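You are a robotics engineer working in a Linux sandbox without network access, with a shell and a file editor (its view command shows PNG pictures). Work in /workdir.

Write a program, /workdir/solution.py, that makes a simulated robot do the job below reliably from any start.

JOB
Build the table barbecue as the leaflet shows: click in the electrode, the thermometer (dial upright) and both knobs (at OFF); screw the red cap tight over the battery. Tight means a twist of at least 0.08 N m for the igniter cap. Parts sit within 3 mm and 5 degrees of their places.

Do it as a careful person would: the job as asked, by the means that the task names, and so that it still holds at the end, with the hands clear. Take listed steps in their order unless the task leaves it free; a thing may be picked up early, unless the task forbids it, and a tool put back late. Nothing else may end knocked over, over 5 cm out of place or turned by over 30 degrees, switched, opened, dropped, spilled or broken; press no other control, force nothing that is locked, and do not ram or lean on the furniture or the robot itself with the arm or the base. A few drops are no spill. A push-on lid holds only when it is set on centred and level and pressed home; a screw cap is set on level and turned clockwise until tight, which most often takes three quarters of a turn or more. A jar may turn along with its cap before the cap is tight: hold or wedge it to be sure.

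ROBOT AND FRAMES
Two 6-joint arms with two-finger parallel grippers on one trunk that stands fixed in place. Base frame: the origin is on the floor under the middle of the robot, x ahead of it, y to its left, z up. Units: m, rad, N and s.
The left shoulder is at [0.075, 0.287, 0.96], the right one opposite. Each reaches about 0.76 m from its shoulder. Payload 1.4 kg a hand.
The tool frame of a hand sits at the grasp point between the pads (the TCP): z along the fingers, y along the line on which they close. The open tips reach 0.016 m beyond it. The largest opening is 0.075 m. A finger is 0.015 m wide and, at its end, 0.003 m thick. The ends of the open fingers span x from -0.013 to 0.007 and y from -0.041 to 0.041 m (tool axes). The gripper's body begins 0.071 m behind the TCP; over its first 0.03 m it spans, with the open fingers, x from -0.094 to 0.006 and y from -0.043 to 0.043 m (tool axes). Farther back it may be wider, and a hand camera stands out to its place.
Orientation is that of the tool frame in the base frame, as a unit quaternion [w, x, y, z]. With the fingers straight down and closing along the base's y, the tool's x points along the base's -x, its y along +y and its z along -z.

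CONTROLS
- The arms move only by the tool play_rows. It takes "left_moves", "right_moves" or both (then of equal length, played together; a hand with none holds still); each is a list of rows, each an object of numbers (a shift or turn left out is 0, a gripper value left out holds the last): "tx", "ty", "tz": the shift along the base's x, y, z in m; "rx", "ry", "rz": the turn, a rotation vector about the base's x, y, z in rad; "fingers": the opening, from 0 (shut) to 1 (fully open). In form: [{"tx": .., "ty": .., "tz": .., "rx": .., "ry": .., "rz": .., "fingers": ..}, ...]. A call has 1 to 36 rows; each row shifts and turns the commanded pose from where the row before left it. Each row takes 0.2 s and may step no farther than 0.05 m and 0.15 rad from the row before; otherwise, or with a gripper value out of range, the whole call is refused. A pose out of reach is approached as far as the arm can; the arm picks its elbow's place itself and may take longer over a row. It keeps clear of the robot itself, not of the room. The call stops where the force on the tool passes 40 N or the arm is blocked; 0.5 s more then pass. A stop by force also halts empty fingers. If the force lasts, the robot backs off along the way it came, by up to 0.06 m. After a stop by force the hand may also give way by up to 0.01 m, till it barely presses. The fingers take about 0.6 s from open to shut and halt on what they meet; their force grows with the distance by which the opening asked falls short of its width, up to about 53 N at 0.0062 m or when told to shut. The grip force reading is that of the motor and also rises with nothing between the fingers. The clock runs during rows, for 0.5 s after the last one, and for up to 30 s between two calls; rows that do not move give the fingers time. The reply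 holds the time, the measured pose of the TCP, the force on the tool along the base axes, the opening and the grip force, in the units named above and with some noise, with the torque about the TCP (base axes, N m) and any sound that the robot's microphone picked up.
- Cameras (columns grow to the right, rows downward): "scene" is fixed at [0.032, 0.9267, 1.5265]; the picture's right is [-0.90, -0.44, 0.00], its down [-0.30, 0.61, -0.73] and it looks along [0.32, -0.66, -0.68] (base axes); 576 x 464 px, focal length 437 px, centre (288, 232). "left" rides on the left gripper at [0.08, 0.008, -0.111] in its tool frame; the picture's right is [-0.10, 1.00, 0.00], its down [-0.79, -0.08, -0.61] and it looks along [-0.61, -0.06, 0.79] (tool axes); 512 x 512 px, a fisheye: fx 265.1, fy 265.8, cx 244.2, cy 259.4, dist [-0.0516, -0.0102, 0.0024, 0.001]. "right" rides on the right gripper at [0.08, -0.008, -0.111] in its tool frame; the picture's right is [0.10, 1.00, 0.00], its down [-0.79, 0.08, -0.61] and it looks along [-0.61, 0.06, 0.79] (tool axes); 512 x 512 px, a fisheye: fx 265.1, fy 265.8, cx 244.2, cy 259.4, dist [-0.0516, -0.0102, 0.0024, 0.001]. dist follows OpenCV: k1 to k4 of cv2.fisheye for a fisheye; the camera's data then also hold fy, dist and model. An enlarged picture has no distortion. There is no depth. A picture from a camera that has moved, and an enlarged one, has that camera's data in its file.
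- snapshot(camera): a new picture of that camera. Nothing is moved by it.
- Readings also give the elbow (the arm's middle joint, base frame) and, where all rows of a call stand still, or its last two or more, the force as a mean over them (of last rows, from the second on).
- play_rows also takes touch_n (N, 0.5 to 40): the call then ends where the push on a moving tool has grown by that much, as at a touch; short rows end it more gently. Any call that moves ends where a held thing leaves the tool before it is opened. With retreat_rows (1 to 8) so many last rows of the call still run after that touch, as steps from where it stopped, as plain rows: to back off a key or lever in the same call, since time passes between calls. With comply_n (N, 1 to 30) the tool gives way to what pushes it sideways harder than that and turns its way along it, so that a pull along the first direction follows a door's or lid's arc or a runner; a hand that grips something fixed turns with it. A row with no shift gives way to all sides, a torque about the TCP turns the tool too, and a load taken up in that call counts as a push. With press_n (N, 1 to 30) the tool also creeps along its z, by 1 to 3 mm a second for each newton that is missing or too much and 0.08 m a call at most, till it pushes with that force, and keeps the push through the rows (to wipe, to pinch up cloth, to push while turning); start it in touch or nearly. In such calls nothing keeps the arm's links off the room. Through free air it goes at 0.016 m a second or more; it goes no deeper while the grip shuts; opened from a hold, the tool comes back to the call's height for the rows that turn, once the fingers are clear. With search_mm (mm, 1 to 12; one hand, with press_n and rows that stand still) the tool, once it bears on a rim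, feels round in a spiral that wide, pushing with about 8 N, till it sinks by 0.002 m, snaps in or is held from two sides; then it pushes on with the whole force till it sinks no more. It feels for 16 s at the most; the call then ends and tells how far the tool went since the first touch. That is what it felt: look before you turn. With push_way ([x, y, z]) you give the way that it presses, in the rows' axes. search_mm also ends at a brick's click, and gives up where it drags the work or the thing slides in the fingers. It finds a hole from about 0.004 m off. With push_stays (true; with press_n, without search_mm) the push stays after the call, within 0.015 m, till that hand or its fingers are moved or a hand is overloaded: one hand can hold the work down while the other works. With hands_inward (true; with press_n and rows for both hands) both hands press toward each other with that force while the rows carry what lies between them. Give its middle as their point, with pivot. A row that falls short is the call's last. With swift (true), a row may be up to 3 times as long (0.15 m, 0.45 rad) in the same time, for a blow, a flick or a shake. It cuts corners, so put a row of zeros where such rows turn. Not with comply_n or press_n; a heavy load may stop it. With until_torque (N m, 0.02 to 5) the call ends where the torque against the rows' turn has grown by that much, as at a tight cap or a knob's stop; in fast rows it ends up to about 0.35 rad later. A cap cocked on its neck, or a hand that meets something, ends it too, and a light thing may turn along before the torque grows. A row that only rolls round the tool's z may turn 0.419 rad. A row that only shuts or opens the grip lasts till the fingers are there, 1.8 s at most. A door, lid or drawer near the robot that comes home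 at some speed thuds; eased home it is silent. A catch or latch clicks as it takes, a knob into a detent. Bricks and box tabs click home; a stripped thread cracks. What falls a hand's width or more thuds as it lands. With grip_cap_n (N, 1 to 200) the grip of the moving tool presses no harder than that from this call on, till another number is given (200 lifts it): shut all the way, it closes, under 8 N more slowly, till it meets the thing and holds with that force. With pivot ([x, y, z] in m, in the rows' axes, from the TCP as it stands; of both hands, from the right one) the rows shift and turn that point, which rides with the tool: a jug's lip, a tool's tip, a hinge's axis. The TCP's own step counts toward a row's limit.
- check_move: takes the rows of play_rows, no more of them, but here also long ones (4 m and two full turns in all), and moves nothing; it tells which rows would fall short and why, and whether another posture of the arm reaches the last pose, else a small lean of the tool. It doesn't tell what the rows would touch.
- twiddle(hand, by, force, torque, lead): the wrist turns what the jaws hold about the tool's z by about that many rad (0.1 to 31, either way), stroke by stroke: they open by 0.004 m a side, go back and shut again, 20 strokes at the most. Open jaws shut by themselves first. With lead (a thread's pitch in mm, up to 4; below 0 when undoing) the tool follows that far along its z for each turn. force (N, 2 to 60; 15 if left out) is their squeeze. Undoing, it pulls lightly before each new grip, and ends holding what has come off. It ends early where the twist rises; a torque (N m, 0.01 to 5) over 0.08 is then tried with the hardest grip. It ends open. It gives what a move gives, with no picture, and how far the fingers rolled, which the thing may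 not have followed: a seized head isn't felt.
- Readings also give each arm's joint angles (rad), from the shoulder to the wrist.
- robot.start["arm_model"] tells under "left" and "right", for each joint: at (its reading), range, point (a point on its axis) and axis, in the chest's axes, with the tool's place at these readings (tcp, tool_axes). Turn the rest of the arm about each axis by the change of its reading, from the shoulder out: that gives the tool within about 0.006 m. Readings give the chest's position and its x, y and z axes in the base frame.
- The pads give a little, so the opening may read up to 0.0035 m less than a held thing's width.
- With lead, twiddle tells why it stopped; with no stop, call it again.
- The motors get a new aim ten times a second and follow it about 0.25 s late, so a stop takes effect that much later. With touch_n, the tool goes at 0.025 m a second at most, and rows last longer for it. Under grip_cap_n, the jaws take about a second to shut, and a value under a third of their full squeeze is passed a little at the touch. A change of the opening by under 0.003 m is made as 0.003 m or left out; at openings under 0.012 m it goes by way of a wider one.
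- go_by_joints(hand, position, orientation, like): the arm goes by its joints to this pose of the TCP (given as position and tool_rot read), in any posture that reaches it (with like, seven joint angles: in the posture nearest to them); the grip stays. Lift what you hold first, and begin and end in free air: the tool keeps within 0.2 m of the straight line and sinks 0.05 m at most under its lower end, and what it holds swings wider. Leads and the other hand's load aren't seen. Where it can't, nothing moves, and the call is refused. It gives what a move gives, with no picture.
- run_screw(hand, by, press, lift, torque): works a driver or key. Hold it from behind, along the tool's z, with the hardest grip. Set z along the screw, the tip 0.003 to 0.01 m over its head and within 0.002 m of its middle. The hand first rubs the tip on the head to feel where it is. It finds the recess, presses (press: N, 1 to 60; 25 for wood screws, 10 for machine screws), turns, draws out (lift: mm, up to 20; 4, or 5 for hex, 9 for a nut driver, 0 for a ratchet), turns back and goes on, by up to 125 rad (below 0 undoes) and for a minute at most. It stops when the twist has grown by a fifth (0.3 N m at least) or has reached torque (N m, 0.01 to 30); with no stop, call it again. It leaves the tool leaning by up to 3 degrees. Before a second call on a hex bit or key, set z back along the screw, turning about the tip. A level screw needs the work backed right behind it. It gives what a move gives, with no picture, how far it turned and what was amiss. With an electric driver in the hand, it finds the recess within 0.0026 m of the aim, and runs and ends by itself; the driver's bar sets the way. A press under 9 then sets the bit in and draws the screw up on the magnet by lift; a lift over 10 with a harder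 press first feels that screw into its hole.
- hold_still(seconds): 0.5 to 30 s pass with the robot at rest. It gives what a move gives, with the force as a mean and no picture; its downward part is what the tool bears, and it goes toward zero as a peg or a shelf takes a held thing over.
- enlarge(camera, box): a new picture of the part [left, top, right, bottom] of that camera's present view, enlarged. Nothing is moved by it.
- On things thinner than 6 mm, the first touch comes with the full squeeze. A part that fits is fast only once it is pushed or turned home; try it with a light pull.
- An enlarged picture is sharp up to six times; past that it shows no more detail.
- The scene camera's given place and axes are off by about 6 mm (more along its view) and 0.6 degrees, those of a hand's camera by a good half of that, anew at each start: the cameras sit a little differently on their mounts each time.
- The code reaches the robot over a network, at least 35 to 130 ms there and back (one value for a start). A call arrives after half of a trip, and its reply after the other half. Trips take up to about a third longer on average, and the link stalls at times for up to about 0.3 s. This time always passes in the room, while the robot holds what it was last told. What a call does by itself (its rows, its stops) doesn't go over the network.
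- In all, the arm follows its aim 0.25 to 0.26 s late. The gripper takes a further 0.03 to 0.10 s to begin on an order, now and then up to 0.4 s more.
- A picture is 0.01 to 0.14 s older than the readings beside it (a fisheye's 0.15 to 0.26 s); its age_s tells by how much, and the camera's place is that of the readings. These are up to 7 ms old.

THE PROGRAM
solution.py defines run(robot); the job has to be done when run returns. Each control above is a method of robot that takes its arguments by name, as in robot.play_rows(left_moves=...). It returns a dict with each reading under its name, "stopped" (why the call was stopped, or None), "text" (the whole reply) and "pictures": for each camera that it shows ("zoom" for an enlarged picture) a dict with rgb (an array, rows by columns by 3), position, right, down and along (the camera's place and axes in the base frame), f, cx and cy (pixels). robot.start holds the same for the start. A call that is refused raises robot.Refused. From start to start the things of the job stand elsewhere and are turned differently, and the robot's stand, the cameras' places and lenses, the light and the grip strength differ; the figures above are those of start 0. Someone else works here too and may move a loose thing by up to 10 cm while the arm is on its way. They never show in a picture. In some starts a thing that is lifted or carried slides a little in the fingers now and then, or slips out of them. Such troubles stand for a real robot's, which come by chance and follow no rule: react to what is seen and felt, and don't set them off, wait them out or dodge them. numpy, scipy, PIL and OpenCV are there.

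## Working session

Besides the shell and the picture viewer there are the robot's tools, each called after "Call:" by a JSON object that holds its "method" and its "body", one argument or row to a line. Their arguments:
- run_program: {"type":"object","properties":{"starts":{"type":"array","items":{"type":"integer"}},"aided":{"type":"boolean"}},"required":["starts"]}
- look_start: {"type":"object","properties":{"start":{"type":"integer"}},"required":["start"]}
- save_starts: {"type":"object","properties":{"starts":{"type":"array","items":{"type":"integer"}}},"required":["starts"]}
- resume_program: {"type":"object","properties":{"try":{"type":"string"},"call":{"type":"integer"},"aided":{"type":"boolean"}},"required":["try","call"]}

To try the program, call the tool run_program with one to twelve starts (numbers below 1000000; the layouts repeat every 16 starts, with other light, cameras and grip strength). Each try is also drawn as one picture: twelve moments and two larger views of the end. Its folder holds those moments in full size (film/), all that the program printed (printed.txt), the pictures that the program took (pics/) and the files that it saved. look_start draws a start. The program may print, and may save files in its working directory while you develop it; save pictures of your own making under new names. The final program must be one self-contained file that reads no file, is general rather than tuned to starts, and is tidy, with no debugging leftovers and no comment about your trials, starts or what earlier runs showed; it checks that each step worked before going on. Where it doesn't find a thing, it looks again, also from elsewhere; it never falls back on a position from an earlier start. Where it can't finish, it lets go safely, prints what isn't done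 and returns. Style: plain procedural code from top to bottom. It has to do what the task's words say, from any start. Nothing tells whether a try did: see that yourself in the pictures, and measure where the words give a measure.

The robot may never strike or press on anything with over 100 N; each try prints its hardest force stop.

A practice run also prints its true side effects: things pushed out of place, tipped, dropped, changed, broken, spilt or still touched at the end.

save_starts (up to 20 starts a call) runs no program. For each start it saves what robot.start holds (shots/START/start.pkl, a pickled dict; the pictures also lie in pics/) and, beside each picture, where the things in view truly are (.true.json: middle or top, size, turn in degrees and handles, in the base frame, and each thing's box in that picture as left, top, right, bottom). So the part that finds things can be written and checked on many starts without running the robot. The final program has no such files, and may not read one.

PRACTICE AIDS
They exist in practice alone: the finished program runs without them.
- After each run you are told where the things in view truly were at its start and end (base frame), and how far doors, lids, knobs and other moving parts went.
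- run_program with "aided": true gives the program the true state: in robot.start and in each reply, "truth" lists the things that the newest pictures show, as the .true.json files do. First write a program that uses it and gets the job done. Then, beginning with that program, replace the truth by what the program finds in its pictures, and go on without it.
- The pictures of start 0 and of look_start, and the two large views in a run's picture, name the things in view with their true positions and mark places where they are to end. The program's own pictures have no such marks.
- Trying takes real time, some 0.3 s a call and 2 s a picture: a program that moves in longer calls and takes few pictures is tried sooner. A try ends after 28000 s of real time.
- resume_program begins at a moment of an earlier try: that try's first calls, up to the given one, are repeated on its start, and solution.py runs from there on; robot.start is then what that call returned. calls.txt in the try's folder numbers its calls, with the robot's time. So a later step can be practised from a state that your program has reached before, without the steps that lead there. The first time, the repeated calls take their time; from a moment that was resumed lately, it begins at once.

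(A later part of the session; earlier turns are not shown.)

```bash
cd /workdir; cat src/j_plan.py
```

```text
# ---------------------------------------------------------------- choosing hands and grips

NEVER = 1e3
REGRIP = 2.0
CHANCE = np.random.default_rng(0)


def seating(places, gate, home, twist, press=0, drop=0, rolls=(), narrows=()):
    """Where a part goes in its host's frame (mm); the height over that at which it is lined up and the height under
    which it has found its way in; how exactly it has to be turned; the force that clicks it home; how far it falls when
    it is let go, and by how much it may be rolled then; the heights of narrow places on its way down."""
    return dict(seats=[shift(*np.array(place) * MM) for place in places], gate=gate * MM, home=home * MM,
                twist=twist * DEG, press=press, drop=drop * MM, rolls=np.array(rolls) * DEG, narrows=np.array(narrows) * MM)


SEATS = {
    "electrode": seating([(-52, 0, 39.3)], 13.5, 5.5, 3, press=20),
    "cup": seating([(0, 1.1, 29.5)], 12, 4, 0.7),
    "burner": seating([(80, 0, 41), (-80, 0, 41)], 14, 4, 0.5, rolls=(-10, -7, 7, 10), narrows=[36]),
    "tent": seating([(0, 0, 72), (80, 0, 72), (-80, 0, 72)], 29, 4, 0.5, rolls=(-10, -7, 7, 10)),
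    "grate": seating([(-63, 0, 97.5), (63, 0, 97.5)], 24, 4, 0.4),
    "knob": seating([(-80, -122, 95.5), (80, -122, 95.5)], 17.5, 7, 0.8, press=20),
    "battery": seating([(0, -122, 60)], 38.5, 22, 3, drop=5),
    "cap": seating([(0, -122, 95)], 21, 8, 3),
    "hood": seating([(0, 0, 108)], 15, 4, 0.5),
    "thermometer": seating([(0, -38, 45)], 28, 20, 1, press=20),
}


def rule_of(name):
    return SEATS[NODES[name]["kind"]]


def host_of(name):
    return "hood" if name == "thermometer" else "firebox"


def alike(facts, T):
    """The poses in which a thing has the same shape as in T; a round thing on its side keeps its y axis level."""
    if facts["turns"] == ROUND and abs(T[2, 2]) < 0.9:
        level = np.arctan2(T[2, 1], T[2, 0])
        return np.array([T @ spin(level), T @ spin(level + np.pi)])
    return np.array([T @ spin(2 * np.pi * k / facts["turns"]) for k in range(facts["turns"])])


def standing(name):
    """A thing's pose, raised if it is believed to reach into the table."""
    return raised(where(name), max(table_height() - carry(where(name), kind_of(name)["shell"]["dots"])[:, 2].min(), 0))


def lift_at(T):
    """How far a thing at this pose is raised straight up before it travels."""
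    x, y, z = carry(inverse(where("firebox")), T[:3, 3])
    if abs(x) > 0.13 or abs(y) > 0.085:
        return 0.03
    return max(0.13 + 0.03 * (tilt_of(T) > 0.2) - z, 0.035 * (z > 0.12), 0.02)


def reach_costs(tools, lift):
    """For each hand, what it costs to hold its tool at each of these poses and lifted from it."""
    costs = []
    for hand in HANDS:
        low, high = joints_for(hand, tools), joints_for(hand, raised(tools, lift))
        room = np.minimum(arm_room(hand, low), arm_room(hand, high))
        cost = np.where(room > 0.05 - 0.03 * RIG["daring"], (np.maximum(0.25 - room, 0) / 0.14) ** 2, NEVER)
        fine = cost < NEVER
        if fine.any():
            dots = forearm_points(hand, high[fine])
            cost[fine] += crowding(clearance(dots, room_bodies(), 0.05) - 0.012, 0.03)
            cost[fine] += 3 * (clearance(dots[:, :3] + 0.1 * UP, room_bodies()) < 0.005)
        costs.append(cost)
    return np.array(costs)


def crowding(room, plenty):
    return np.where(room > (0.6 - 2 * RIG["daring"]) * MM, 3 * (np.maximum(plenty - room, 0) / plenty) ** 2, NEVER)


def hand_crowding(tools, gap, bodies, spare=MM):
    """What it costs to have the hand at these poses, or a little over them, among these bodies; all but the fingertips
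    keep this much room to spare."""
    dots = hand_at(gap)["shell"]["dots"]
    steps = np.array([tools, raised(tools, 0.012)])
    tips = dots[:, 2] > -0.03
    return (crowding(clearance(carry(steps, dots[tips]), bodies, 4 * MM).min(0), 4 * MM)
            + crowding(clearance(carry(steps, dots[~tips]), bodies, 9 * MM + spare).min(0) - spare, 9 * MM))


def hold_costs(ways, widths, poses, bodies=None):
    """What it costs each hand to hold a thing in each way at each pose; without bodies, only the table is minded."""
    tools, floor = poses[None] @ ways[:, None], min(table_height(), poses[0, 2, 3])
    costs = np.zeros((2,) + tools.shape[:2])
    spare = MM + 2.5 * MM * (1 - RIG["daring"]) * (poses[0, 2, 3] < table_height() + 0.025)
    for width in np.unique(widths):
        same = widths == width
        hull = hand_at(width + 7 * MM)["hull"]
        heights = tools[same][..., 2, :3] @ hull.T + tools[same][..., 2, 3:] - floor
        costs[:, same] = np.where(heights.min(-1) > (0.5 - 3 * RIG["daring"]) * MM,
                                  crowding(heights[..., hull[:, 2] < -0.03].min(-1) - MM, 9 * MM), NEVER)
        worth = same[:, None] & (costs[0] < NEVER)
        costs[:, worth] += reach_costs(tools[worth], lift_at(poses[0]))
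        worth &= costs.min(0) < NEVER
        if bodies is not None and worth.any():
            costs[:, worth] += hand_crowding(tools[worth], width + 7 * MM, bodies, spare)
    return costs


def resting(name):
    """The attitudes in which a thing is set down on the table, at every heading, each with its price."""
    facts = kind_of(name)
    return [(spin(yaw) @ rest, 0.0) for rest in facts["rests"] if rest[2, 2] > -0.9
            for yaw in np.arange(0, 360 / facts["turns"] if rest[2, 2] > 0.9 else 360, 15) * DEG]


def releases(name, way, width):
    """The attitudes in which a thing that is held in this way can be let go just over the table, the best first; the
    price counts how far it has to tip and to fall before it rests."""
    facts = kind_of(name)
    leans = np.radians(list(itertools.product(range(-90, 91, 10), range(-60, 61, 10))))
    tools = np.array([pose(rot_x(roll) @ pointing(0, pitch)) for pitch, roll in leans])
    poses = tools @ inverse(way)
    dots = carry(poses, facts["shell"]["dots"])
    lowest = dots[..., 2].min(1)
    floor = np.minimum(lowest, carry(tools, hand_at(width + 0.02)["hull"])[..., 2].min(1) - 4 * MM)
    tip = np.min([abs(tilt_of(poses) - tilt_of(rest)) for rest in facts["rests"] if rest[2, 2] > -0.9], 0)
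    prices = 4 * tip ** 2 + 150 * (lowest - floor) + 0.5 * norm(leans) ** 2
    return [(shift(*-dots[k].mean(0)[:2], -floor[k]) @ poses[k], prices[k]) for k in prices.argsort()]


def spare_spots(name, attitudes, most=6, apart=0.045):
    """Free poses where a thing can be set down in these attitudes, as (host, pose in it, price)."""
    grid = np.array([(x, y, 0) for x in np.arange(0.24, 0.56, 0.025) for y in np.arange(-0.22, 0.6, 0.025)])
    grid = grid[within_table(grid) > 0.01]
    favourite = (0.4, 0.5, 0) if name == "hood" else (0.36, 0, 0)
    bodies, spots, dots = obstacles(name), [], kind_of(name)["shell"]["dots"][::3]
    for attitude, extra in attitudes:
        poses = np.array([shift(*point) @ attitude for point in grid])
        points = carry(where("table") @ poses, dots)
        plenty = 0.07 if extra else 0.04
        room = np.minimum(clearance(points, bodies, plenty), within_table(points).min(1) + 0.025 * (not extra))
        price = extra + 2 * (1 - room / plenty) ** 2 + (norm(grid - favourite) / 0.25) ** 2 + NEVER * (room < 0.01)
        for _ in range(most):
            best = price.argmin()
            if price[best] < NEVER:
                spots.append(("table", poses[best], price[best]))
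            price = np.where(norm(grid - grid[best]) < apart, NEVER, price)
    if name == "electrode":
        spots += [("firebox", shift(x * MM, -0.13, 0.095), 0.0) for x in (-108, -45, 45, 108)]
    return spots


def seat_stop(name, seat, ways, widths, bodies):
    """The poses in which a part can be let go at its seat, and what it costs to hold it there in each way."""
    facts, rule, host = kind_of(name), rule_of(name), host_of(name)
    poses = alike(facts, raised(seat, rule["drop"]))
    costs = hold_costs(ways, widths, where(host) @ poses, bodies)
    for roll in rule["rolls"] if costs.min() > 2 * REGRIP else ():
        rolled = alike(facts, raised(seat @ pose(rot_y(roll)), facts["shell"]["high"][0] * abs(roll)))
        poses = np.vstack([poses, rolled])
        costs = np.dstack([costs, hold_costs(ways, widths, where(host) @ rolled, bodies) + (roll / 0.1) ** 2])
    if name == "cap":
        costs[:, tilt_of(ways) < np.pi - 4 * DEG] = NEVER
    if name == "thermometer":
        slant = np.arccos(unit(carry(ways, ARMS["left"]["mount"][:3, 3]) - 0.036 * UP)[:, 2])
        costs += np.minimum((np.maximum(slant - 66 * DEG, 0) / (4 * DEG)) ** 2, 20)[:, None]
    return dict(host=host, poses=poses, costs=costs, price=0.0, exact=True)


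def present_way(name):
    """The way in which a thing is held, drawn back a little: it may drop that far when it is let go."""
    return inverse(NODES[name]["T"])[None] @ shift(0, 0, -3 * MM)


def plan_move(name, seat):
    """Chooses the hand, the way to hold the thing and where to take it: to its seat, or to a spot for a new grip."""
    facts, held, bodies = kind_of(name), holder_of(name), obstacles(name)
    ways, points, widths, own = facts["tools"], facts["points"], facts["widths"], facts["costs"] + facts["shunned"]
    if held:
        node = NODES[name]
        ways, points = np.vstack([ways, present_way(name)]), np.vstack([points, node["point"]])
        widths, own = np.r_[widths, node["width"]], np.c_[own, [NEVER, NEVER]]
        starts, first = standing(name)[None], np.full((2, len(ways), 1), NEVER)
        first[HANDS.index(held), -1] = 0
    else:
        starts = alike(facts, standing(name))
        first = hold_costs(ways, widths, starts, bodies) + own[..., None]
    stops = [seat_stop(name, seat, ways, widths, bodies)]

    def best_way():
        """The cheapest chain of grips: its cost, its first hand and way, and its stops."""
        at = np.array([stop["costs"].min(2).ravel() for stop in stops])
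        onward = np.r_[0, np.full(len(stops) - 1, NEVER)]
        for _ in range(2 * (len(stops) > 1)):
            leaving = at + own.ravel() + (at + onward[:, None]).min(0)
            onward[1:] = leaving.min(1)[1:] + [stop["price"] + REGRIP for stop in stops[1:]]
        total = at + onward[:, None] + first.min(2).ravel()
        stop, grip = np.unravel_index(total.argmin(), total.shape)
        chain = [stop]
        while chain[-1] and len(chain) < 3:
            chain.append((at + onward[:, None])[:, leaving[chain[-1]].argmin()].argmin())
        return total.min(), divmod(grip, len(ways)), [stops[k] for k in chain]

    cost, (side, way), chain = best_way()
    if cost > REGRIP + 1 and first.min() < NEVER and stops[0]["costs"].min() < NEVER:
        for host, T, price in spare_spots(name, resting(name)):
            poses = alike(facts, T)
            stops.append(dict(host=host, poses=poses, costs=hold_costs(ways, widths, where(host) @ poses), price=price,
                              exact=False))
        for _ in range(80):
            cost, (side, way), chain = best_way()
            if cost >= NEVER or all(stop["exact"] for stop in chain):
                break
            for stop in chain:
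                if not stop["exact"]:
                    stop.update(exact=True, costs=hold_costs(ways, widths, where(stop["host"]) @ stop["poses"], bodies))
    turns, seated = inverse(standing(name)) @ starts, chain[0] is stops[0]
    ends = chain[0]["poses"][None] @ inverse(turns)[:, None]
    pairs = first[side, way][:, None] + chain[0]["costs"][side, way]
    if seated and name == "thermometer":
        pairs += 2 * np.arccos(np.clip(ends[..., 0, 0], -1, 1)) ** 0.5
    start, end = np.unravel_index(pairs.argmin(), pairs.shape)
    return dict(hand=HANDS[side], tool=turns[start] @ ways[way], point=carry(turns[start], points[way]), width=widths[way],
                way=way, cost=cost, cramped=first.min(), host=chain[0]["host"], pose=ends[start, end], seated=seated)


def plan_rest(name):
    """The host and the pose in it of the handiest free spot for a held thing; the one that it came from may do.

    Where the grip does not allow it to be set down squarely, it is to be let go askew."""
    node, side = NODES[name], HANDS.index(holder_of(name))
    way, width = present_way(name), np.array([node["width"]])
    turns = [spin(a) for a in np.linspace(0, 2 * np.pi, kind_of(name)["turns"], False)]
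    for squarely in (True, False):
        if squarely:
            spots = [(host, T @ turn, price) for host, T, price in spare_spots(name, resting(name), 40, 0.02) for turn in turns]
            spots += node["origin"]
        else:
            spots = spare_spots(name, [(spin(yaw) @ T, price + 1) for T, price in releases(name, way[0], node["width"])[:20]
                                       for yaw in np.arange(0, 360, 30) * DEG], 8)
        poses = np.array([where(host) @ T for host, T, _ in spots] + [np.eye(4)])
        prices = np.array([price for _, _, price in spots] + [NEVER])
        some = np.argsort(hold_costs(way, width, poses)[side, 0] + prices)[:400]
        costs = hold_costs(way, width, poses[some], obstacles(name))[side, 0] + prices[some]
        if costs.min() < NEVER:
            return spots[some[costs.argmin()]][:2]
    raise Trouble("there is no place to set it down")


def plan_fetch(name):
    """A pinch on a thing that lies askew, from which it can be let go as nearly upright as may be."""
    R, ways = where(name)[:3, :3], []
    across = [UP] if abs(R[2, 2]) < 0.97 else [rot_z(a)[0] for a in np.arange(0, 180, 30) * DEG]
    for points, axis, width, overlap in PINCHES.get(NODES[name]["kind"], ()):
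        for jaws in unit(np.cross(R[:, 2], across)) if axis is None else [R[:, axis]]:
            if abs(jaws[2]) > 0.8:
                continue
            up = unit(UP - jaws[2] * jaws)
            frame = pose(R.T @ np.c_[np.cross(jaws, up), jaws, up])
            ways += [(shift(*np.array(point) * MM) @ frame @ tool, np.array(point) * MM, gap, cost) for point, extra in points
                     for tool, _, gap, cost in grips([((0, 0, 0), extra)], ALONG, range(-40, 61, 10), overlap, width)]
    if not ways:
        return dict(cost=NEVER)
    tools, points, widths, own = map(np.array, zip(*ways))
    costs = hold_costs(tools, widths, standing(name)[None], obstacles(name))[..., 0] + own + 0.7 * CHANCE.random(len(own))
    for way in np.flatnonzero(costs.min(0) < NEVER):
        costs[:, way] += releases(name, tools[way], widths[way])[0][1]
    side, way = np.unravel_index(costs.argmin(), costs.shape)
    return dict(hand=HANDS[side], tool=tools[way], point=points[way], width=widths[way], cost=costs.min())


def slides(name, bodies):
    """Shifts over the table for a thing, each after the cost of taking it from there, the best first."""
    facts, T, found = kind_of(name), where(name), []
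    dots = carry(T, facts["shell"]["dots"])
    tight = min(clearance(dots, bodies) - MM, 4 * MM)
    for heading in yaw_of(T) + np.radians(range(0, 360, 45 if is_round(NODES[name]["kind"]) else 90)):
        for far in (0.015, 0.025, 0.04, 0.06, 0.085, 0.11):
            move = far * rot_z(heading)[:, 0]
            if clearance(dots + move, bodies) < tight or within_table(dots + move).min() < 0:
                break
            costs = hold_costs(facts["tools"], facts["widths"], alike(facts, shift(*move) @ T), bodies) + facts["costs"][:, None]
            found.append((20 * far + min(costs.min(), 30 - 200 * clearance(dots + move, bodies, 0.05)), move))
    return sorted(found, key=lambda slide: slide[0])


def finger_spots(name, way):
    """Where the shut fingertips can be set to slide a thing this way: behind it, or pressed on it."""
    middle = middle_of(name) * (1, 1, 0) + table_height() * UP
    reach = ((carry(where(name), kind_of(name)["shell"]["dots"]) - middle) @ way).max()
    spots = [(middle - (reach + back) * way + 4 * MM * UP, False) for back in (7 * MM, 12 * MM, 18 * MM)]
    if NODES[name]["kind"] == "tent" and reach < 0.04:
        spots.append((middle - 4 * MM * way + 20 * MM * UP, True))
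    return spots + [(middle + (reach - 0.017) * way + 3 * MM * UP, True)] * (name == "cup")


def plan_push(name):
    """How the shut fingers can slide a thing to where it is easier to take; they come and go along their own length."""
    bodies, best, hand = obstacles(name), dict(cost=NEVER), hand_at(0.0)
    turns = np.array([pose(rot_z(yaw) @ rot_x(roll) @ pointing(0, pitch)) for yaw, roll, pitch in np.radians(list(
        itertools.product(range(0, 360, 30), (0, -22, 22, -45, 45), (-25, 0, 25, 45))))])
    lowest = hand["hull"][(turns[:, 2, :3] @ hand["hull"].T).argmin(1)]
    turns = np.array([T @ shift(*-tip) for T, tip in zip(turns, lowest) if tip[2] > 0])
    for after, move in slides(name, bodies)[:12]:
        for spot, pressed in finger_spots(name, unit(move)) if after < best["cost"] else ():
            starts = shift(*spot) @ turns
            slack = clearance(carry(starts, hand["shell"]["dots"]), [(kind_of(name)["shell"], where(name))], 0.02)
            ends = np.array([shift(*move + max(gap, 0) * unit(move)) @ T for T, gap in zip(starts, slack)])
            stations = np.array([starts @ shift(0, 0, -0.04), starts, (starts + ends) / 2, ends, ends @ shift(0, 0, -0.04)])
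            costs = reach_costs(stations[[0, 1, 3, 4]], 0).max(1) + 2 * (np.pi - tilt_of(starts)) ** 2
            costs += 20 * RIG["daring"] * CHANCE.random(costs.shape)
            worth = (costs.min(0) < NEVER) & (pressed | (slack > 3 * MM))
            if worth.any():
                costs[:, worth] += crowding(clearance(carry(stations[:, worth], hand["shell"]["dots"]), bodies).min(0) - MM, 9 * MM)
                side, k = np.unravel_index(np.where(worth, costs, NEVER).argmin(), costs.shape)
                if costs[side, k] < NEVER and after + 0.2 * costs[side, k] + pressed < best["cost"]:
                    best = dict(cost=after + 0.2 * costs[side, k] + pressed, hand=HANDS[side], pressed=pressed, move=move,
                                tools=inverse(where(name)) @ stations[[1, 3], k])
    return best
```

```bash
cd /workdir; cat src/k_handle.py
```

```text
# ---------------------------------------------------------------- taking and laying down

SEATED = doubt(1, 1, 1, 1)


def look_at(name, hand):
    """A wide picture for the surroundings and the thing; whether it is where it is believed to be."""
    lens = picture(hand)
    take_bearings(lens)
    return observe(name, lens)


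def look_closely(name, hand):
    return observe(name, picture(hand, corners_of(name)))


def opening_for(name, plan):
    """The widest opening, up to the usual one, that the neighbours leave room for."""
    tools, bodies = (where(name) @ plan["tool"])[None], obstacles(name)
    gaps = plan["width"] + np.linspace(kind_of(name)["slack"], 7 * MM, 4)
    return gaps[np.argmin([hand_crowding(tools, gap, bodies)[0] + 0.15 * k for k, gap in enumerate(gaps)])]


def way_up(name, T):
    """The way out for open fingers: plumb, unless a thing that lies askew makes the jaws slant."""
    return unit(UP - T[2, 1] * T[:3, 1]) if name in FALLEN else UP


def way_out(hand, T, lift, gap, name):
    """Two poses that lead from T into the open: a little up, then up and aside if there is more room that way."""
    dots, bodies, up = hand_at(gap)["shell"]["dots"], obstacles(name), way_up(name, T)
    if holder_of(name):
        dots = np.vstack([dots, carry(NODES[name]["T"], kind_of(name)["shell"]["dots"][::2])])
    first = shift(*up * min(lift, 0.02 if holder_of(name) else 0.012)) @ T
    asides = [(0, 0)] + [(r * np.cos(a), r * np.sin(a)) for r in (0.008, 0.018) for a in np.arange(8) * np.pi / 4]
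    ends = np.array([shift(x, y, lift) @ shift(*0.03 * up * (1, 1, 0)) @ T for x, y in asides])
    room = np.minimum(clearance(carry(ends, dots), bodies, 0.012), clearance(carry((first + ends) / 2, dots), bodies, 0.012))
    reach = np.minimum(arm_room(hand, joints_for(hand, ends)), 0.1)
    return first, ends[np.argmax(room + 0.2 * reach - 0.25 * norm(np.array(asides)))]


def confirm(name, hand):
    """Looks at a thing and at its neighbours."""
    lens = picture(hand)
    take_bearings(lens)
    if not any([observe(name, lens), look_closely(name, hand)]):
        lose(name)
        raise Trouble("it is not where it was")
    check_places(lens, name, "firebox")


def check_ends(name, lens):
    """The electrode's two ends can only be told apart from close by."""
    flip = shift(0, 0, 0.024) @ pose(rot_x(np.pi))
    kept, flipped = (sight(name, lens, where(name) @ T, doubt(2, 1, 0.3, 3), 3, 1)["score"] for T in (np.eye(4), flip))
    if flipped > kept + 0.04:
        NODES[name]["T"] = NODES[name]["T"] @ flip
        loosen(name, NODES[name]["wander"])
        raise Trouble("it lies the other way round")


def grasp(name, plan):
    """Shuts the fingers on a thing; gives up, and says so, where a closer look shows that the plan does not suit."""
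    hand, gap = plan["hand"], opening_for(name, plan)
    pad = carry(inverse(plan["tool"]), plan["point"])[None]

    def approach():
        T = standing(name) @ plan["tool"]
        return (T,) + way_out(hand, T, lift_at(where(name)), gap, name)

    def cost():
        costs = hold_costs(plan["tool"][None], np.array([plan["width"]]), standing(name)[None], obstacles(name))
        return costs[HANDS.index(hand), 0, 0]

    planned = cost()
    travel(hand, approach()[2], gap=gap)
    for first in (True, False):
        confirm(name, hand)
        if LOST or cost() > planned + 2.5:
            return False
        home_in(hand, approach()[2], pad, 2.5 * MM, tries=3)
        glide(hand, approach()[1], 0.2, wait=2)
        lens = picture(hand, corners_of(name))
        if observe(name, lens) is not False or not first:
            break
        glide(hand, approach()[2], 0.2, wait=2)
    if name == "electrode":
        check_ends(name, lens)
    T, low, _ = approach()
    home_in(hand, low, pad, 1.2 * MM, 3 * DEG, 2 * DEG, 3)
    if norm(offset_to(hand, low, pad)[:2]) > 6 * MM:
        raise Trouble("something is in the hand's way")
    lower(hand, T, pad, 0.004, way_up(name, T))
    if offset_to(hand, T, pad)[2] < -6 * MM:
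        raise Trouble("the hand does not get down to it")
    set_fingers(hand, 0, kind_of(name)["squeeze"])
    if abs(ARMS[hand]["gap"] - plan["width"]) > 5 * MM:
        loosen(name, NODES[name]["wander"])
        raise Trouble("the fingers missed it")
    note_grip(name, hand, plan)
    return True


def take(name, plan):
    hand = plan["hand"]
    if not grasp(name, plan):
        return False
    for T in way_out(hand, where(hand), lift_at(where(name)), ARMS[hand]["gap"], name):
        glide(hand, T, 0.25, wait=2)
    check_load(name, picture(hand, corners_of(name)))
    return True


def find_marks(name, hand):
    """Turns what is believed of a round thing about its axis to where its marks are seen, and tells whether they are."""
    node, lens = NODES[name], picture(hand, corners_of(name))
    observe(name, lens)
    turn = turn_to_marks(name, lens, where(name))
    if turn is None:
        return False
    node["T"] = node["T"] @ turn
    if holder_of(name):
        node["point"] = carry(inverse(turn), node["point"])
    loosen(name, np.r_[0, 0, 0, node["T"][:3, 2] * 2 * DEG][:, None])
    observe(name, lens)
    return True


def note_grip(name, hand, plan):
    """The jaws centre and square what they hold; it can still slide and turn between the pads."""
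    T = inverse(where(hand)) @ where(name)
    point = carry(T, plan["point"]) * (1, 0, 1)
    R = rot(np.cross(T[:3, :3] @ plan["tool"][:3, 1], (0, 1, 0))) @ T[:3, :3]
    T = pose(R, point - R @ plan["point"])
    arm = lever(T[:3, 3] - point)
    NODES[name]["origin"] = [("table", NODES[name]["T"], 1.0)] * (NODES[name]["parent"] == "table" and name not in FALLEN)
    FALLEN.discard(name)
    set_node(name, hand, T, arm @ np.diag([MM, 0.5 * MM, MM, 1.5 * DEG, 2 * DEG, 1.5 * DEG]), point=plan["point"], seat=None,
             astray=False, width=plan["width"], wander=arm @ np.diag([2 * MM, 0.3 * MM, 2 * MM, DEG, 4 * DEG, DEG]))


def check_load(name, lens):
    """Looks at the held thing; if it is in plain view but not as it was held, it is sought in all the ways that it can
    swing or roll between the pads."""
    hand, node = holder_of(name), NODES[name]
    if observe(name, lens) is not False:
        return
    if share_in_view(name, lens) < 0.65 * share_in_view(name, lens, [(hand_at(ARMS[hand]["gap"])["mesh"], where(hand))]):
        return
    axes = [np.eye(3)[1]] + [node["T"][:3, k] for k, kind_name in enumerate(("hood", "burner")) if node["kind"] == kind_name]
    pivot, spread = carry(node["T"], node["point"]), 1.5 * both(where(hand)[:3, :3]) @ node["wander"]
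    swings = [where(hand) @ pose(rot(a * axis), pivot) @ shift(*-pivot) @ node["T"]
              for axis in axes for a in np.arange(-56, 57, 8) * DEG]
    best = max((sight(name, lens, T, spread, 1) for T in swings), key=lambda result: result["score"] * min(result["count"], 80))
    if best["score"] < (0.33 if name == "hood" else 0.38):
        node["astray"] = True
        raise Trouble("it has shifted in the fingers")
    set_node(name, hand, inverse(where(hand)) @ best["T"], node["wander"])
    take_fit(name, hand + " camera", best, mesh_error(name, hand + " camera"))


def let_go(name, hand, host, slack):
    if holder_of(name):
        reparent(name, host)
    set_fingers(hand, NODES[name]["width"] + slack)
    loosen(name, SEATED)
    NODES[name]["wander"] = 2 * SEATED
    for T in way_out(hand, where(hand), lift_at(where(name)), ARMS[hand]["gap"], name):
        glide(hand, T, 0.15, wait=2)


def tool_for(name, host, seat, height):
    """The tool's pose that holds the thing this high over a seat in the host's frame."""
    return raised(where(host) @ seat, height) @ inverse(NODES[name]["T"])


def set_down(name, host, seat):
    """Stands the held thing on a flat place; if it is let go askew, or not as it was believed to be held, it has to be
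    looked for again."""
    hand, astray, foot = holder_of(name), NODES[name]["astray"], NODES[name]["T"][None, :3, 3]
    askew = min(abs(tilt_of(seat) - tilt_of(rest)) for rest in kind_of(name)["rests"]) > 2 * DEG
    travel(hand, tool_for(name, host, seat, 0.03))
    lens = picture(hand)
    take_bearings(lens)
    if not astray:
        if not askew:
            check_load(name, lens)
        home_in(hand, tool_for(name, host, seat, 0.03), foot, 3 * MM, tries=2)
        glide(hand, tool_for(name, host, seat, 0.007), 0.2, wait=2)
    lower(hand, tool_for(name, host, seat, -0.002 if askew else -0.008), foot, 0.004 if astray else 0.002)
    if askew or astray:
        FALLEN.add(name)
        let_go(name, hand, host, 0.02)
        return lose(name, True)
    let_go(name, hand, host, 9 * MM)
    T = NODES[name]["T"]
    T = pose(rot(np.cross(T[:3, :3] @ seat[2, :3], UP)) @ T[:3, :3], (T[0, 3], T[1, 3], seat[2, 3]))
    set_node(name, host, T, doubt(3, 0.1, 0.1, 3), wander=WANDERS.get(name, ON_TABLE))
    confirm(name, hand)


def push_aside(name, push):
    hand, tip, back = push["hand"], np.array([(0, 0, 0.014)]), shift(0, 0, -0.04)
    travel(hand, where(name) @ push["tools"][0] @ back, gap=0.0)
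    look_at(name, hand) or confirm(name, hand)
    start, end = where(name) @ push["tools"]
    home_in(hand, start @ back, tip, 2 * MM, tries=3)
    glide(hand, start @ shift(0, 0, -0.012), 0.2, wait=2)
    lower(hand, start @ shift(0, 0, 0.005 * push["pressed"]), tip, 0.004, -start[:3, 2])
    glide(hand, end, 0.08, wait=2, **dict(press_n=4, push_way=[0, 0, -1]) if push["pressed"] else {})
    set_node(name, "table", inverse(where("table")) @ shift(*push["move"]) @ where(name), doubt(4, 0.1, 0.1, 5))
    glide(hand, shift(*-4 * MM * unit(push["move"])) @ end @ back, 0.2, wait=2)
    travel(hand, view_of(hand, middle_of(name), distances=(0.24, 0.3)))
    confirm(name, hand)


# ---------------------------------------------------------------- putting in

PROBES = MM * np.array([(0, 0), (0, 0), (0, 1), (0, -1), (1.3, 0), (-1.3, 0), (2.5, 0), (-2.5, 0)])


def look_at_seat(name, seat, closely=True):
    """Looks at the held part and at what it goes into; tells whether that was in its place."""
    hand, host = holder_of(name), host_of(name)
    lens = picture(hand)
    seen = take_bearings(lens) if host == "firebox" else observe(host, lens)
    if closely and kind_of(name)["shell"]["high"][1] < 0.03:
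        lens = picture(hand, corners_of(name))
    check_load(name, lens)
    return seen


def line_up(name, seat, height, tolerance, lean):
    """Looks and corrects in turn until the held part is over its seat."""
    hand, twist = holder_of(name), rule_of(name)["twist"]
    for turn in range(4):
        look_at_seat(name, seat, closely=turn == 0)
        aim, foot = tool_for(name, host_of(name), seat, height), NODES[name]["T"][None, :3, 3]
        if home_in(hand, aim, foot, tolerance * (1 + turn / 5), lean, twist, 3):
            return


def seat_error(name, seat):
    return step_to(seat, inverse(where(host_of(name))) @ where(name))


def come_to_gate(name, seat, lift):
    """Brings the held part from above, where it is best seen, through the narrow places to just over its seat."""
    hand, host, rule = holder_of(name), host_of(name), rule_of(name)
    line_up(name, seat, lift, 2 * MM, 1.2 * DEG)
    for height in rule["narrows"]:
        glide(hand, tool_for(name, host, seat, height), 0.2, wait=2)
        line_up(name, seat, height, MM, 2.5 * DEG)
        lower(hand, tool_for(name, host, seat, rule["gate"] + MM), NODES[name]["T"][None, :3, 3], 0.004)
    if not len(rule["narrows"]):
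        glide(hand, tool_for(name, host, seat, rule["gate"] + MM), 0.2, wait=2)


def feed_in(name, seat):
    """Lowers the held part into its seat. Where it comes to rest on a rim, it is lifted and tried a little aside;
    where a rim has held up one end, it is brought in anew, away from that end."""
    hand, host, rule = holder_of(name), host_of(name), rule_of(name)
    lift = max(lift_at(where(host) @ seat), rule["gate"] + 0.008)
    above = np.array([tool_for(name, host, seat, lift + extra) for extra in (0.03, 0.02, 0.01, 0)])
    travel(hand, above[np.argmin(reach_costs(above, 0)[HANDS.index(hand)] + np.arange(4))])
    if look_at_seat(name, seat, False) is False and host == "firebox":
        raise Trouble("the firebox is not where it was")
    glide(hand, tool_for(name, host, seat, lift), 0.2, wait=2)
    come_to_gate(name, seat, lift)
    across, away = (inverse(where(host)) @ where(hand))[:2, 1], np.zeros(2)
    for ahead, aside in PROBES:
        tried = shift(*away + aside * across + ahead * across[::-1] * (1, -1), 0) @ seat
        line_up(name, tried, rule["gate"], 0.65 * MM, 2.5 * DEG)
        foot = NODES[name]["T"][None, :3, 3]
        lower(hand, tool_for(name, host, tried, 0 if rule["drop"] or name == "cap" else -4 * MM), foot)
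        look_at_seat(name, seat)
        height, lean = seat_error(name, seat)[2], np.cross(seat_error(name, seat)[3:], UP)[:2]
        tipped = norm(lean) > 4 * DEG and kind_of(name)["shell"]["high"][1] > 0.03
        if height < rule["home"] and not tipped:
            return
        if tipped:
            away = np.clip(away + 1.2 * MM * unit(lean), -3 * MM, 3 * MM)
            glide(hand, raised(where(hand), max(lift - height, 0)), 0.15, wait=2)
            come_to_gate(name, shift(*away, 0) @ seat, lift)
        elif height < rule["gate"] - 7 * MM:
            glide(hand, raised(where(hand), rule["gate"] + 5 * MM - height), 0.1)
            glide(hand, tool_for(name, host, seat, rule["gate"] + MM), 0.1)
        else:
            shove(hand, foot, max(rule["gate"] - height, 3 * MM) * UP)
    raise Trouble("it does not go in")


def square_up(name, seat):
    """Stands the held part upright on the axis of its seat, as high and as turned as it is."""
    error, host = seat_error(name, seat), host_of(name)
    upright = seat @ spin(yaw_of(inverse(where(host) @ seat) @ where(name)))
    home_in(holder_of(name), tool_for(name, host, upright, error[2] + MM), NODES[name]["T"][None, :3, 3], MM, 1.5 * DEG, 3 * DEG, 4)


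def press_home(name, seat):
    hand, force = holder_of(name), rule_of(name)["press"]
    for push in (force, 1.4 * force, 1.5 * force):
        if push > force:
            square_up(name, seat)
        RIG["heard"] = ""
        play(hand, [{}] * 15, press_n=push, push_way=[0, 0, -1])
        play(hand, [{}] * 6, press_n=1, push_way=[0, 0, -1])
        if "snap" in RIG["heard"]:
            return
        look_at_seat(name, seat)
    if seat_error(name, seat)[2] > 1.5 * MM:
        raise Trouble("it does not click")
```

```bash
cd /workdir; cat src/m_job.py src/i_gone.py
```

```text
# ---------------------------------------------------------------- the job

ATTEMPTS = 7
LAID = ("cup", "burner", "tent", "grate", "hood")
STARTED = ("cap", "thermometer")
IN_SEAT = doubt(0.7, 0.4, 0.5, 0.6)


def seat_miss(name, seat):
    """How far a part is from its seat, as a share of the 3 mm and 5 degrees that are allowed."""
    facts, T = kind_of(name), inverse(where(host_of(name))) @ where(name)
    middle = (facts["shell"]["low"] + facts["shell"]["high"]) / 2 * UP
    turned_by = min(norm(step_to(S, T)[3:]) for S in alike(facts, seat))
    return max(norm(carry(T, middle) - carry(seat, middle)) / (3 * MM),
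               (tilt_of(T) if facts["turns"] == ROUND else turned_by) / (5 * DEG))


def check_layer(kind_name, hand, newest=None):
    """Looks at the seated parts of a kind; one that does not sit right has to be done again. Tells whether all showed."""
    lens, shown = picture(hand), True
    take_bearings(lens)
    for name in things(kind_name):
        if NODES[name]["seat"] is None:
            continue
        if name != newest and share_in_view(name, lens) < 0.4:
            shown = False
            continue
        seen = observe(name, lens, tries=10)
        if (name == newest or not seen) and look_closely(name, hand):
            seen = True
        if not seen and observe(name, lens, 2, 12, 0.33 if kind_name == "grate" else 0.42) is False:
            lose(name, True)
        elif seat_miss(name, NODES[name]["seat"]) > 1:
            NODES[name]["seat"] = None
    return shown


def check_seated(name, hand):
    """Looks at a part that was let go at its seat, and at its fellows."""
    kind_name = NODES[name]["kind"]
    if not check_layer(kind_name, hand, name) and all(kind != kind_name for kind, _ in open_seats()):
        travel(hand, view_of(hand, middle_of("firebox")))
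        check_layer(kind_name, hand)
    if name not in things() or NODES[name]["seat"] is None:
        raise Trouble("it does not sit right")


def make_fast(name, seat, release):
    """Turns and presses home the held part, which stands in its seat, and lets go; tells whether it is done.

    The cap and the thermometer are left standing where one grip is not enough or something goes wrong."""
    hand, host = holder_of(name), host_of(name)
    try:
        done = name != "thermometer" or set_upright(name, seat)
        if done and rule_of(name)["press"]:
            press_home(name, seat)
        if name == "cap":
            screw_tight(name, release)
    except Trouble:
        if name in STARTED and name in things():
            let_go(name, hand, host, 7 * MM)
        raise
    let_go(name, hand, host, 7 * MM)
    if done:
        rest = min(alike(kind_of(name), seat), key=lambda T: norm(step_to(T, seat if name in STARTED else release)[3:]))
        set_node(name, host, rest, IN_SEAT, wander=3 * SEATED, seat=seat)
        RIG["daring"] = 0.0
    if rule_of(name)["press"] or name == "cap":
        look_at(name, hand)
    else:
        check_seated(name, hand)
    return done


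def started(name, seat):
    """Whether a part that is not to be pulled out again stands in its seat already."""
    if name not in STARTED or NODES[name]["parent"] != host_of(name):
        return False
    error = seat_error(name, seat)
    return norm(error[:2]) < 4 * MM and error[2] < 17 * MM and tilt_of(where(name)) < 12 * DEG


def pick_up(name, seat):
    """Takes a loose part, or pushes it aside or rights it first; returns the plan if it holds the part now."""
    plan = plan_move(name, seat)
    direct = plan["cramped"] if plan["cost"] < NEVER else NEVER
    fetch = plan_fetch(name) if name in FALLEN or direct >= NEVER else dict(cost=NEVER)
    best = min(direct, fetch["cost"] + 4)
    if best > 3.5 + 8 * (name in FALLEN) and NODES[name]["parent"] == "table" and middle_of(name)[2] < table_height() + 0.03:
        push = plan_push(name)
        if push["cost"] < min(best, NEVER) - 1.5:
            return push_aside(name, push)
    if best >= NEVER:
        RIG["daring"] = min(RIG["daring"] + 0.35, 1)
        scan_from(HANDS[int(middle_of(name)[1] < -0.03)], middle_of(name), CHANCE.uniform(-0.6, 0.6))
        raise Trouble("there is no way to hold it")
    if best < direct:
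        if take(name, fetch):
            set_down(name, *plan_rest(name))
        return None
    if not plan["seated"] and plan["host"] == "table":
        scan_from(plan["hand"], (where("table") @ plan["pose"])[:3, 3], 0.0)
        if LOST:
            return None
    RIG["grip"] = plan
    if not take(name, plan):
        return None
    if plan["seated"] and NODES[name]["kind"] in MARKS:
        find_marks(name, plan["hand"])
        return plan_move(name, seat)
    return plan


def fit_part(name, seat):
    """Brings one part to its seat, by way of a push or a new grip where that is needed, unless it has to be sought."""
    for _ in range(9):
        if LOST or name not in things():
            return
        if started(name, seat):
            RIG["grip"] = plan = plan_turn(name, seat)
            if plan["cost"] >= NEVER:
                raise Trouble("there is no way to turn it")
            if grasp(name, plan) and make_fast(name, seat, seat):
                return
            continue
        plan = plan_move(name, seat) if holder_of(name) else pick_up(name, seat)
        if not plan:
            continue
        if plan["cost"] >= NEVER:
            set_down(name, *plan_rest(name))
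        elif plan["seated"]:
            feed_in(name, plan["pose"])
            if make_fast(name, seat, plan["pose"]):
                return
        else:
            set_down(name, plan["host"], plan["pose"])
    raise Trouble("no grip brings it to its seat")


def choose_part(kind_name, seat):
    """The part for a seat: one that is under way already, or else the handiest."""
    def loose():
        return [name for name in things(kind_name) if NODES[name]["seat"] is None]

    if LOST or not loose() or not things("firebox"):
        search(["firebox"] + names_of(kind_name) * (not loose()))
    if not loose() or not things("firebox"):
        raise Trouble("it is not to be found")
    names = [name for name in loose() if NODES[name]["parent"] != "table" or name in FALLEN] or loose()
    return names[0] if len(names) == 1 else min(names, key=lambda name: plan_move(name, seat)["cost"])


def back_off(hand):
    """Opens a hand that holds nothing, and lifts it clear of what is near."""
    if not load_of(hand):
        set_fingers(hand, ARMS[hand]["gap"] + 0.008)
    for _ in range(5):
        above = raised(where(hand), 0.02)
        dots = arm_dots(hand, [true_joints(hand)])
        if dots[0, :, 2].min() > table_height() + 0.14 or not arm_room(hand, joints_for(hand, above)) > 0.02:
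            return
        if clearance(dots + 0.02 * UP, room_bodies())[0] < 0.01 or glide(hand, above, 0.2, wait=0):
            return


def recover(kind_name, attempt):
    """After a mishap the grip that was tried is shunned, and the robot backs off and takes its bearings anew."""
    plan = RIG.pop("grip", None)
    if plan:
        facts = KINDS[kind_name]
        near = np.array([norm(step_to(T, facts["tools"][plan["way"]]) * (9, 9, 9, 1, 1, 1)) < 0.15 for T in facts["tools"]])
        facts["shunned"][HANDS.index(plan["hand"]), near] += 1.0
    hand = max(HANDS, key=lambda hand: norm(where(hand)[:3, 3] - PARKED[hand][:3, 3]))
    back_off(hand)
    if not LOST and things("firebox") and load_of(hand) != "hood":
        scan_from(hand, middle_of("firebox"), 0.3 * attempt * (-1) ** attempt)
        laid = [NODES[name]["kind"] for kind in LAID for name in things(kind) if NODES[name]["seat"] is not None]
        if laid and laid[-1] != "hood":
            check_layer(laid[-1], hand)
    if load_of(hand) and (attempt % 2 or NODES[load_of(hand)]["astray"]):
        set_down(load_of(hand), *plan_rest(load_of(hand)))


def open_seats():
    """The seats that are still empty, in the leaflet's order; of those for one kind, the far ones come first."""
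    ahead = where("firebox")[0, :3] if "firebox" in NODES else np.zeros(3)
    return [(kind_name, seat) for kind_name, rule in SEATS.items()
            for seat in sorted(rule["seats"], key=lambda seat: -round(ahead[0]) * seat[0, 3])
            if not any(np.array_equal(NODES[name]["seat"], seat) for name in things(kind_name))]


def assemble():
    """Fills seat after seat; a mishap is followed by a new attempt, till one kind of part has had too many."""
    mishaps = dict.fromkeys(SEATS, 0)
    for _ in range(80):
        if not open_seats():
            return
        kind_name, seat = open_seats()[0]
        try:
            fit_part(choose_part(kind_name, seat), seat)
            RIG.pop("grip", None)
        except Exception as trouble:
            print(f"{kind_name}: {trouble}")
            try:
                recover(kind_name, mishaps[kind_name])
            except Exception as further:
                print(f"{kind_name}: {further}")
            mishaps[kind_name] += 1
            if mishaps[kind_name] >= ATTEMPTS + len(SEATS[kind_name]["seats"]):
                return


def clear_hands():
    for hand in sorted(HANDS, key=lambda hand: -norm(where(hand)[:3, 3] - PARKED[hand][:3, 3])):
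        for step in (back_off, lambda hand: load_of(hand) and set_down(load_of(hand), *plan_rest(load_of(hand))),
                     lambda hand: travel(hand, PARKED[hand], False)):
            try:
                step(hand)
            except Exception as trouble:
                print(f"{hand} hand: {trouble}")


def run(robot):
    RIG["robot"] = robot
    describe_kinds()
    begin_belief(robot.start)
    for hand in HANDS:
        find_own_fingers(hand, dict(ARMS[hand]["lens"], hand=hand))
    try:
        find_stand()
        survey((0, 0.5, -0.5), set(missing()) - {"rack"})
        RIG["surveyed"] = True
        assemble()
    except Exception as trouble:
        print(trouble)
    clear_hands()
    undone = [kind_name for kind_name, _ in open_seats()]
    print("Not done: " + ", ".join(undone) if undone else "The barbecue is built.")
# ---------------------------------------------------------------- finding what has fallen or was moved

ASIDES = np.array([(0, 0, 0), (0, 0.09, 0), (0, -0.09, 0), (-0.08, 0, 0), (0.05, 0.05, 0)])
BETWEEN_VIEWS = doubt(1, 1, 0.4, 0.4)
TIPPED = {"cup": (90, 180), "burner": (97, -97), "tent": (153.6,), "knob": (100, 180), "cap": (90, 180)}


def fallen_guesses(name, lens, area):
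    """Likely poses of a thing that lies any way up over these points of the table, on it or on top of other things."""
    kind_name, news, places = name.split()[0], unexplained(lens), []
    bodies = [(kind_of(thing)["shell"], where(thing)) for thing in things()]
    for height in (0, 0.03, 0.065, 0.1, 0.16):
        borne = clearance(area[:, None] + (height - 0.01) * UP, bodies, 1) < size_of(kind_name) / 3
        level = (area + height * UP)[borne | (height == 0)]
        if len(level):
            places += likely_poses(kind_name, lens, level, np.arange(0, 360, 10) * DEG, news)
    return [T for _, group in sorted(places, key=lambda place: -place[0])[:4] for T in group]


def sharpest(name, T, view):
    """Of the pictures from one place, the last that shows the whole thing, or else the first."""
    points = carry(T, kind_of(name)["mesh"]["points"])
    return next((lens for lens in view[::-1] if in_picture(lens, project(lens, carry(inverse(lens["outlook"][0]), points))).all()),
                view[0])


def resting_like(name, T):
    """The poses at rest on the table, right way up or not, of a thing that is seen about this pose."""
    facts, kind_name, poses = kind_of(name), NODES[name]["kind"], []
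    length = np.cross(UP, T[:3, 2]) if is_round(kind_name) else T[:3, 1]
    for tilt in [tilt_of(rest) for rest in facts["rests"]] + list(np.radians(TIPPED.get(kind_name, ()))):
        for half in (0, np.pi)[:1 + (kind_name in ("burner", "hood") or abs(np.sin(tilt)) > 0.1)]:
            S = spin(np.arctan2(-length[0], length[1]) + half) @ pose(rot_y(tilt))
            place = carry(inverse(where("table")), middle_of(name, T)) - middle_of(name, S)
            poses.append(where("table") @ shift(*place[:2], -carry(S, facts["mesh"]["points"])[:, 2].min()) @ S)
    return poses


def weigh_fallen(name, T, views, at_rest=False):
    """Fits a thing to pictures from several places in turn; its rank also counts how many edges it explains, and that
    it lies askew only where something props it."""
    ray = np.r_[0.06 * (middle_of(name, T) - views[0][0]["outlook"][0][:3, 3]), 0, 0, 0]
    spread = doubt(4, 0.7, 0.5, 5) if at_rest else doubt(2 + 12 * size_of(NODES[name]["kind"]), 2, 9, 5)
    spread = np.c_[lever(T[:3, 3] - middle_of(name, T)) @ spread, ray * (not at_rest)]
    cov, floor, readings = spread @ spread.T, BETWEEN_VIEWS @ BETWEEN_VIEWS.T, []
    for view in views * 2:
        result = sight(name, sharpest(name, T, view), T, root_of(cov + floor), 2, 0.62)
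        if result["count"] > 20:
            gain = cov @ np.linalg.solve(np.eye(6) + result["info"] @ floor, result["info"])
            T, cov = result["T"], np.linalg.solve(np.eye(6) + gain, cov) * 1.5
    for view in views:
        lens = sharpest(name, T, view)
        result = sight(name, lens, T, BETWEEN_VIEWS, 1)
        colour, _, shown = colour_match(name, lens, result["T"])
        readings.append((result["score"] + 0.4 * colour, np.log(1 + result["count"] / 100), shown + 1e-3))
    merits, edges, shown = np.array(readings).T
    dots = carry(T, np.vstack([kind_of(name)["mesh"]["points"], kind_of(name)["shell"]["dots"]]))
    prop = clearance(dots, [(kind_of(thing)["shell"], where(thing)) for thing in things() if thing != name], 0.1)
    gap = min(prop, dots[:, 2].min() - table_height())
    merit = np.average(merits, weights=shown) - 10 * max(-gap - 0.004, gap - 0.015, 0) - max(0.5 - shown.mean(), 0)
    return dict(T=T, merit=merit, rank=merit + 0.3 * edges.mean() + (0.15 if at_rest else 0.07 * (prop < 4 * MM)))


def enter_fallen(name, T):
    """Enters a thing at the pose found, or at rest on the table if it is all but there."""
    T, facts = inverse(where("table")) @ T, kind_of(name)
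    low = carry(T, facts["mesh"]["points"])[:, 2].min()
    rest = min(facts["rests"], key=lambda rest: abs(tilt_of(rest) - tilt_of(T)))
    if low < 5 * MM and abs(tilt_of(rest) - tilt_of(T)) < np.interp(size_of(NODES[name]["kind"]), (0.04, 0.15), (0.15, 0.05)):
        FALLEN.discard(name)
        R = rot(unit(np.cross(UP, T[:3, 2])) * (tilt_of(rest) - tilt_of(T))) @ T[:3, :3]
        set_node(name, "table", pose(R, (T[0, 3], T[1, 3], rest[2, 3])), doubt(2, 0.3, 0.1, 3), wander=WANDERS.get(name, ON_TABLE))
    else:
        FALLEN.add(name)
        set_node(name, "table", raised(T, max(-low, 0)), doubt(1.5, 1.5, 3, 3), wander=ASKEW)


def find_fallen(name, point):
    """Looks for a thing that may lie any way up near this point, and settles its pose by pictures from three places."""
    kind_name, hand, views, pool = name.split()[0], HANDS[int(point[1] < -0.03)], [], []
    area = table_points()[norm(table_points() - point) < 0.17]
    for aside in ASIDES:
        if len(views) == 3 or len(views) == 2 and not pool:
            break
        try:
            travel(hand, view_of(hand, point + aside, distances=(0.26, 0.22, 0.3, 0.34)))
        except Trouble:
            continue
        lens = look_about(hand)
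        note_table_tone(lens, table_points())
        guesses, view = fallen_guesses(name, lens, area), [dict(lens, outlook=outlook(name, lens))]
        set_node(name, "table", np.eye(4), ASKEW, kind=kind_name, seat=None)
        results = sorted((weigh_fallen(name, T, [view]) for T in guesses), key=lambda result: -result["rank"])
        pool += [(result, view) for result in results[:6] if result["merit"] > 0.5]
        if pool:
            point = middle_of(name, max((result for result, _ in pool), key=lambda result: result["rank"])["T"])
            ball = point + (0.5 * size_of(kind_name) + 0.012) * np.vstack([np.eye(3), -np.eye(3)])
            view.append(dict(picture(hand, ball), outlook=view[0]["outlook"]))
        views.append(view)
        forget(name)
    if pool and len(views) > 1:
        NODES[name]["kind"] = kind_name
        best = max((weigh_fallen(name, result["T"], sorted(views, key=lambda view: view is not own)) for result, own in pool),
                   key=lambda result: result["rank"])
        if middle_of(name, best["T"])[2] < table_height() + 0.04:
            best = max([best] + [weigh_fallen(name, T, views, True) for T in resting_like(name, best["T"])],
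                       key=lambda result: result["rank"])
        REPORT_FALLEN(name, best, views, pool)
        enter_fallen(name, best["T"]) if best["merit"] > 0.62 else forget(name)


def search(wanted):
    """Looks for what has gone from its place: about that place first, then, if it is wanted now, all over the table."""
    RIG["surveyed"] = False
    for name in sorted(LOST, key=lambda name: name not in FALLEN):
        point = LOST[name]
        for turn, nearer in ((0, 0), (0.6, 0.05), (-0.6, -0.05)) * (name not in FALLEN):
            if name in missing():
                scan_from(HANDS[int(point[1] < -0.03)], point - (nearer, 0, 0), turn)
        if name in missing() and name.split()[0] in SEATS:
            find_fallen(name, point)
        del LOST[name]
    survey((0.2,), wanted)
    for _, x, y, _ in VIEWS:
        for name in set(missing()) & set(wanted) - {"firebox"}:
            find_fallen(name, carry(where("stand"), np.array([x, y, 0.03])))
    survey((-0.3, 0.7), wanted)
    RIG["surveyed"] = True
```

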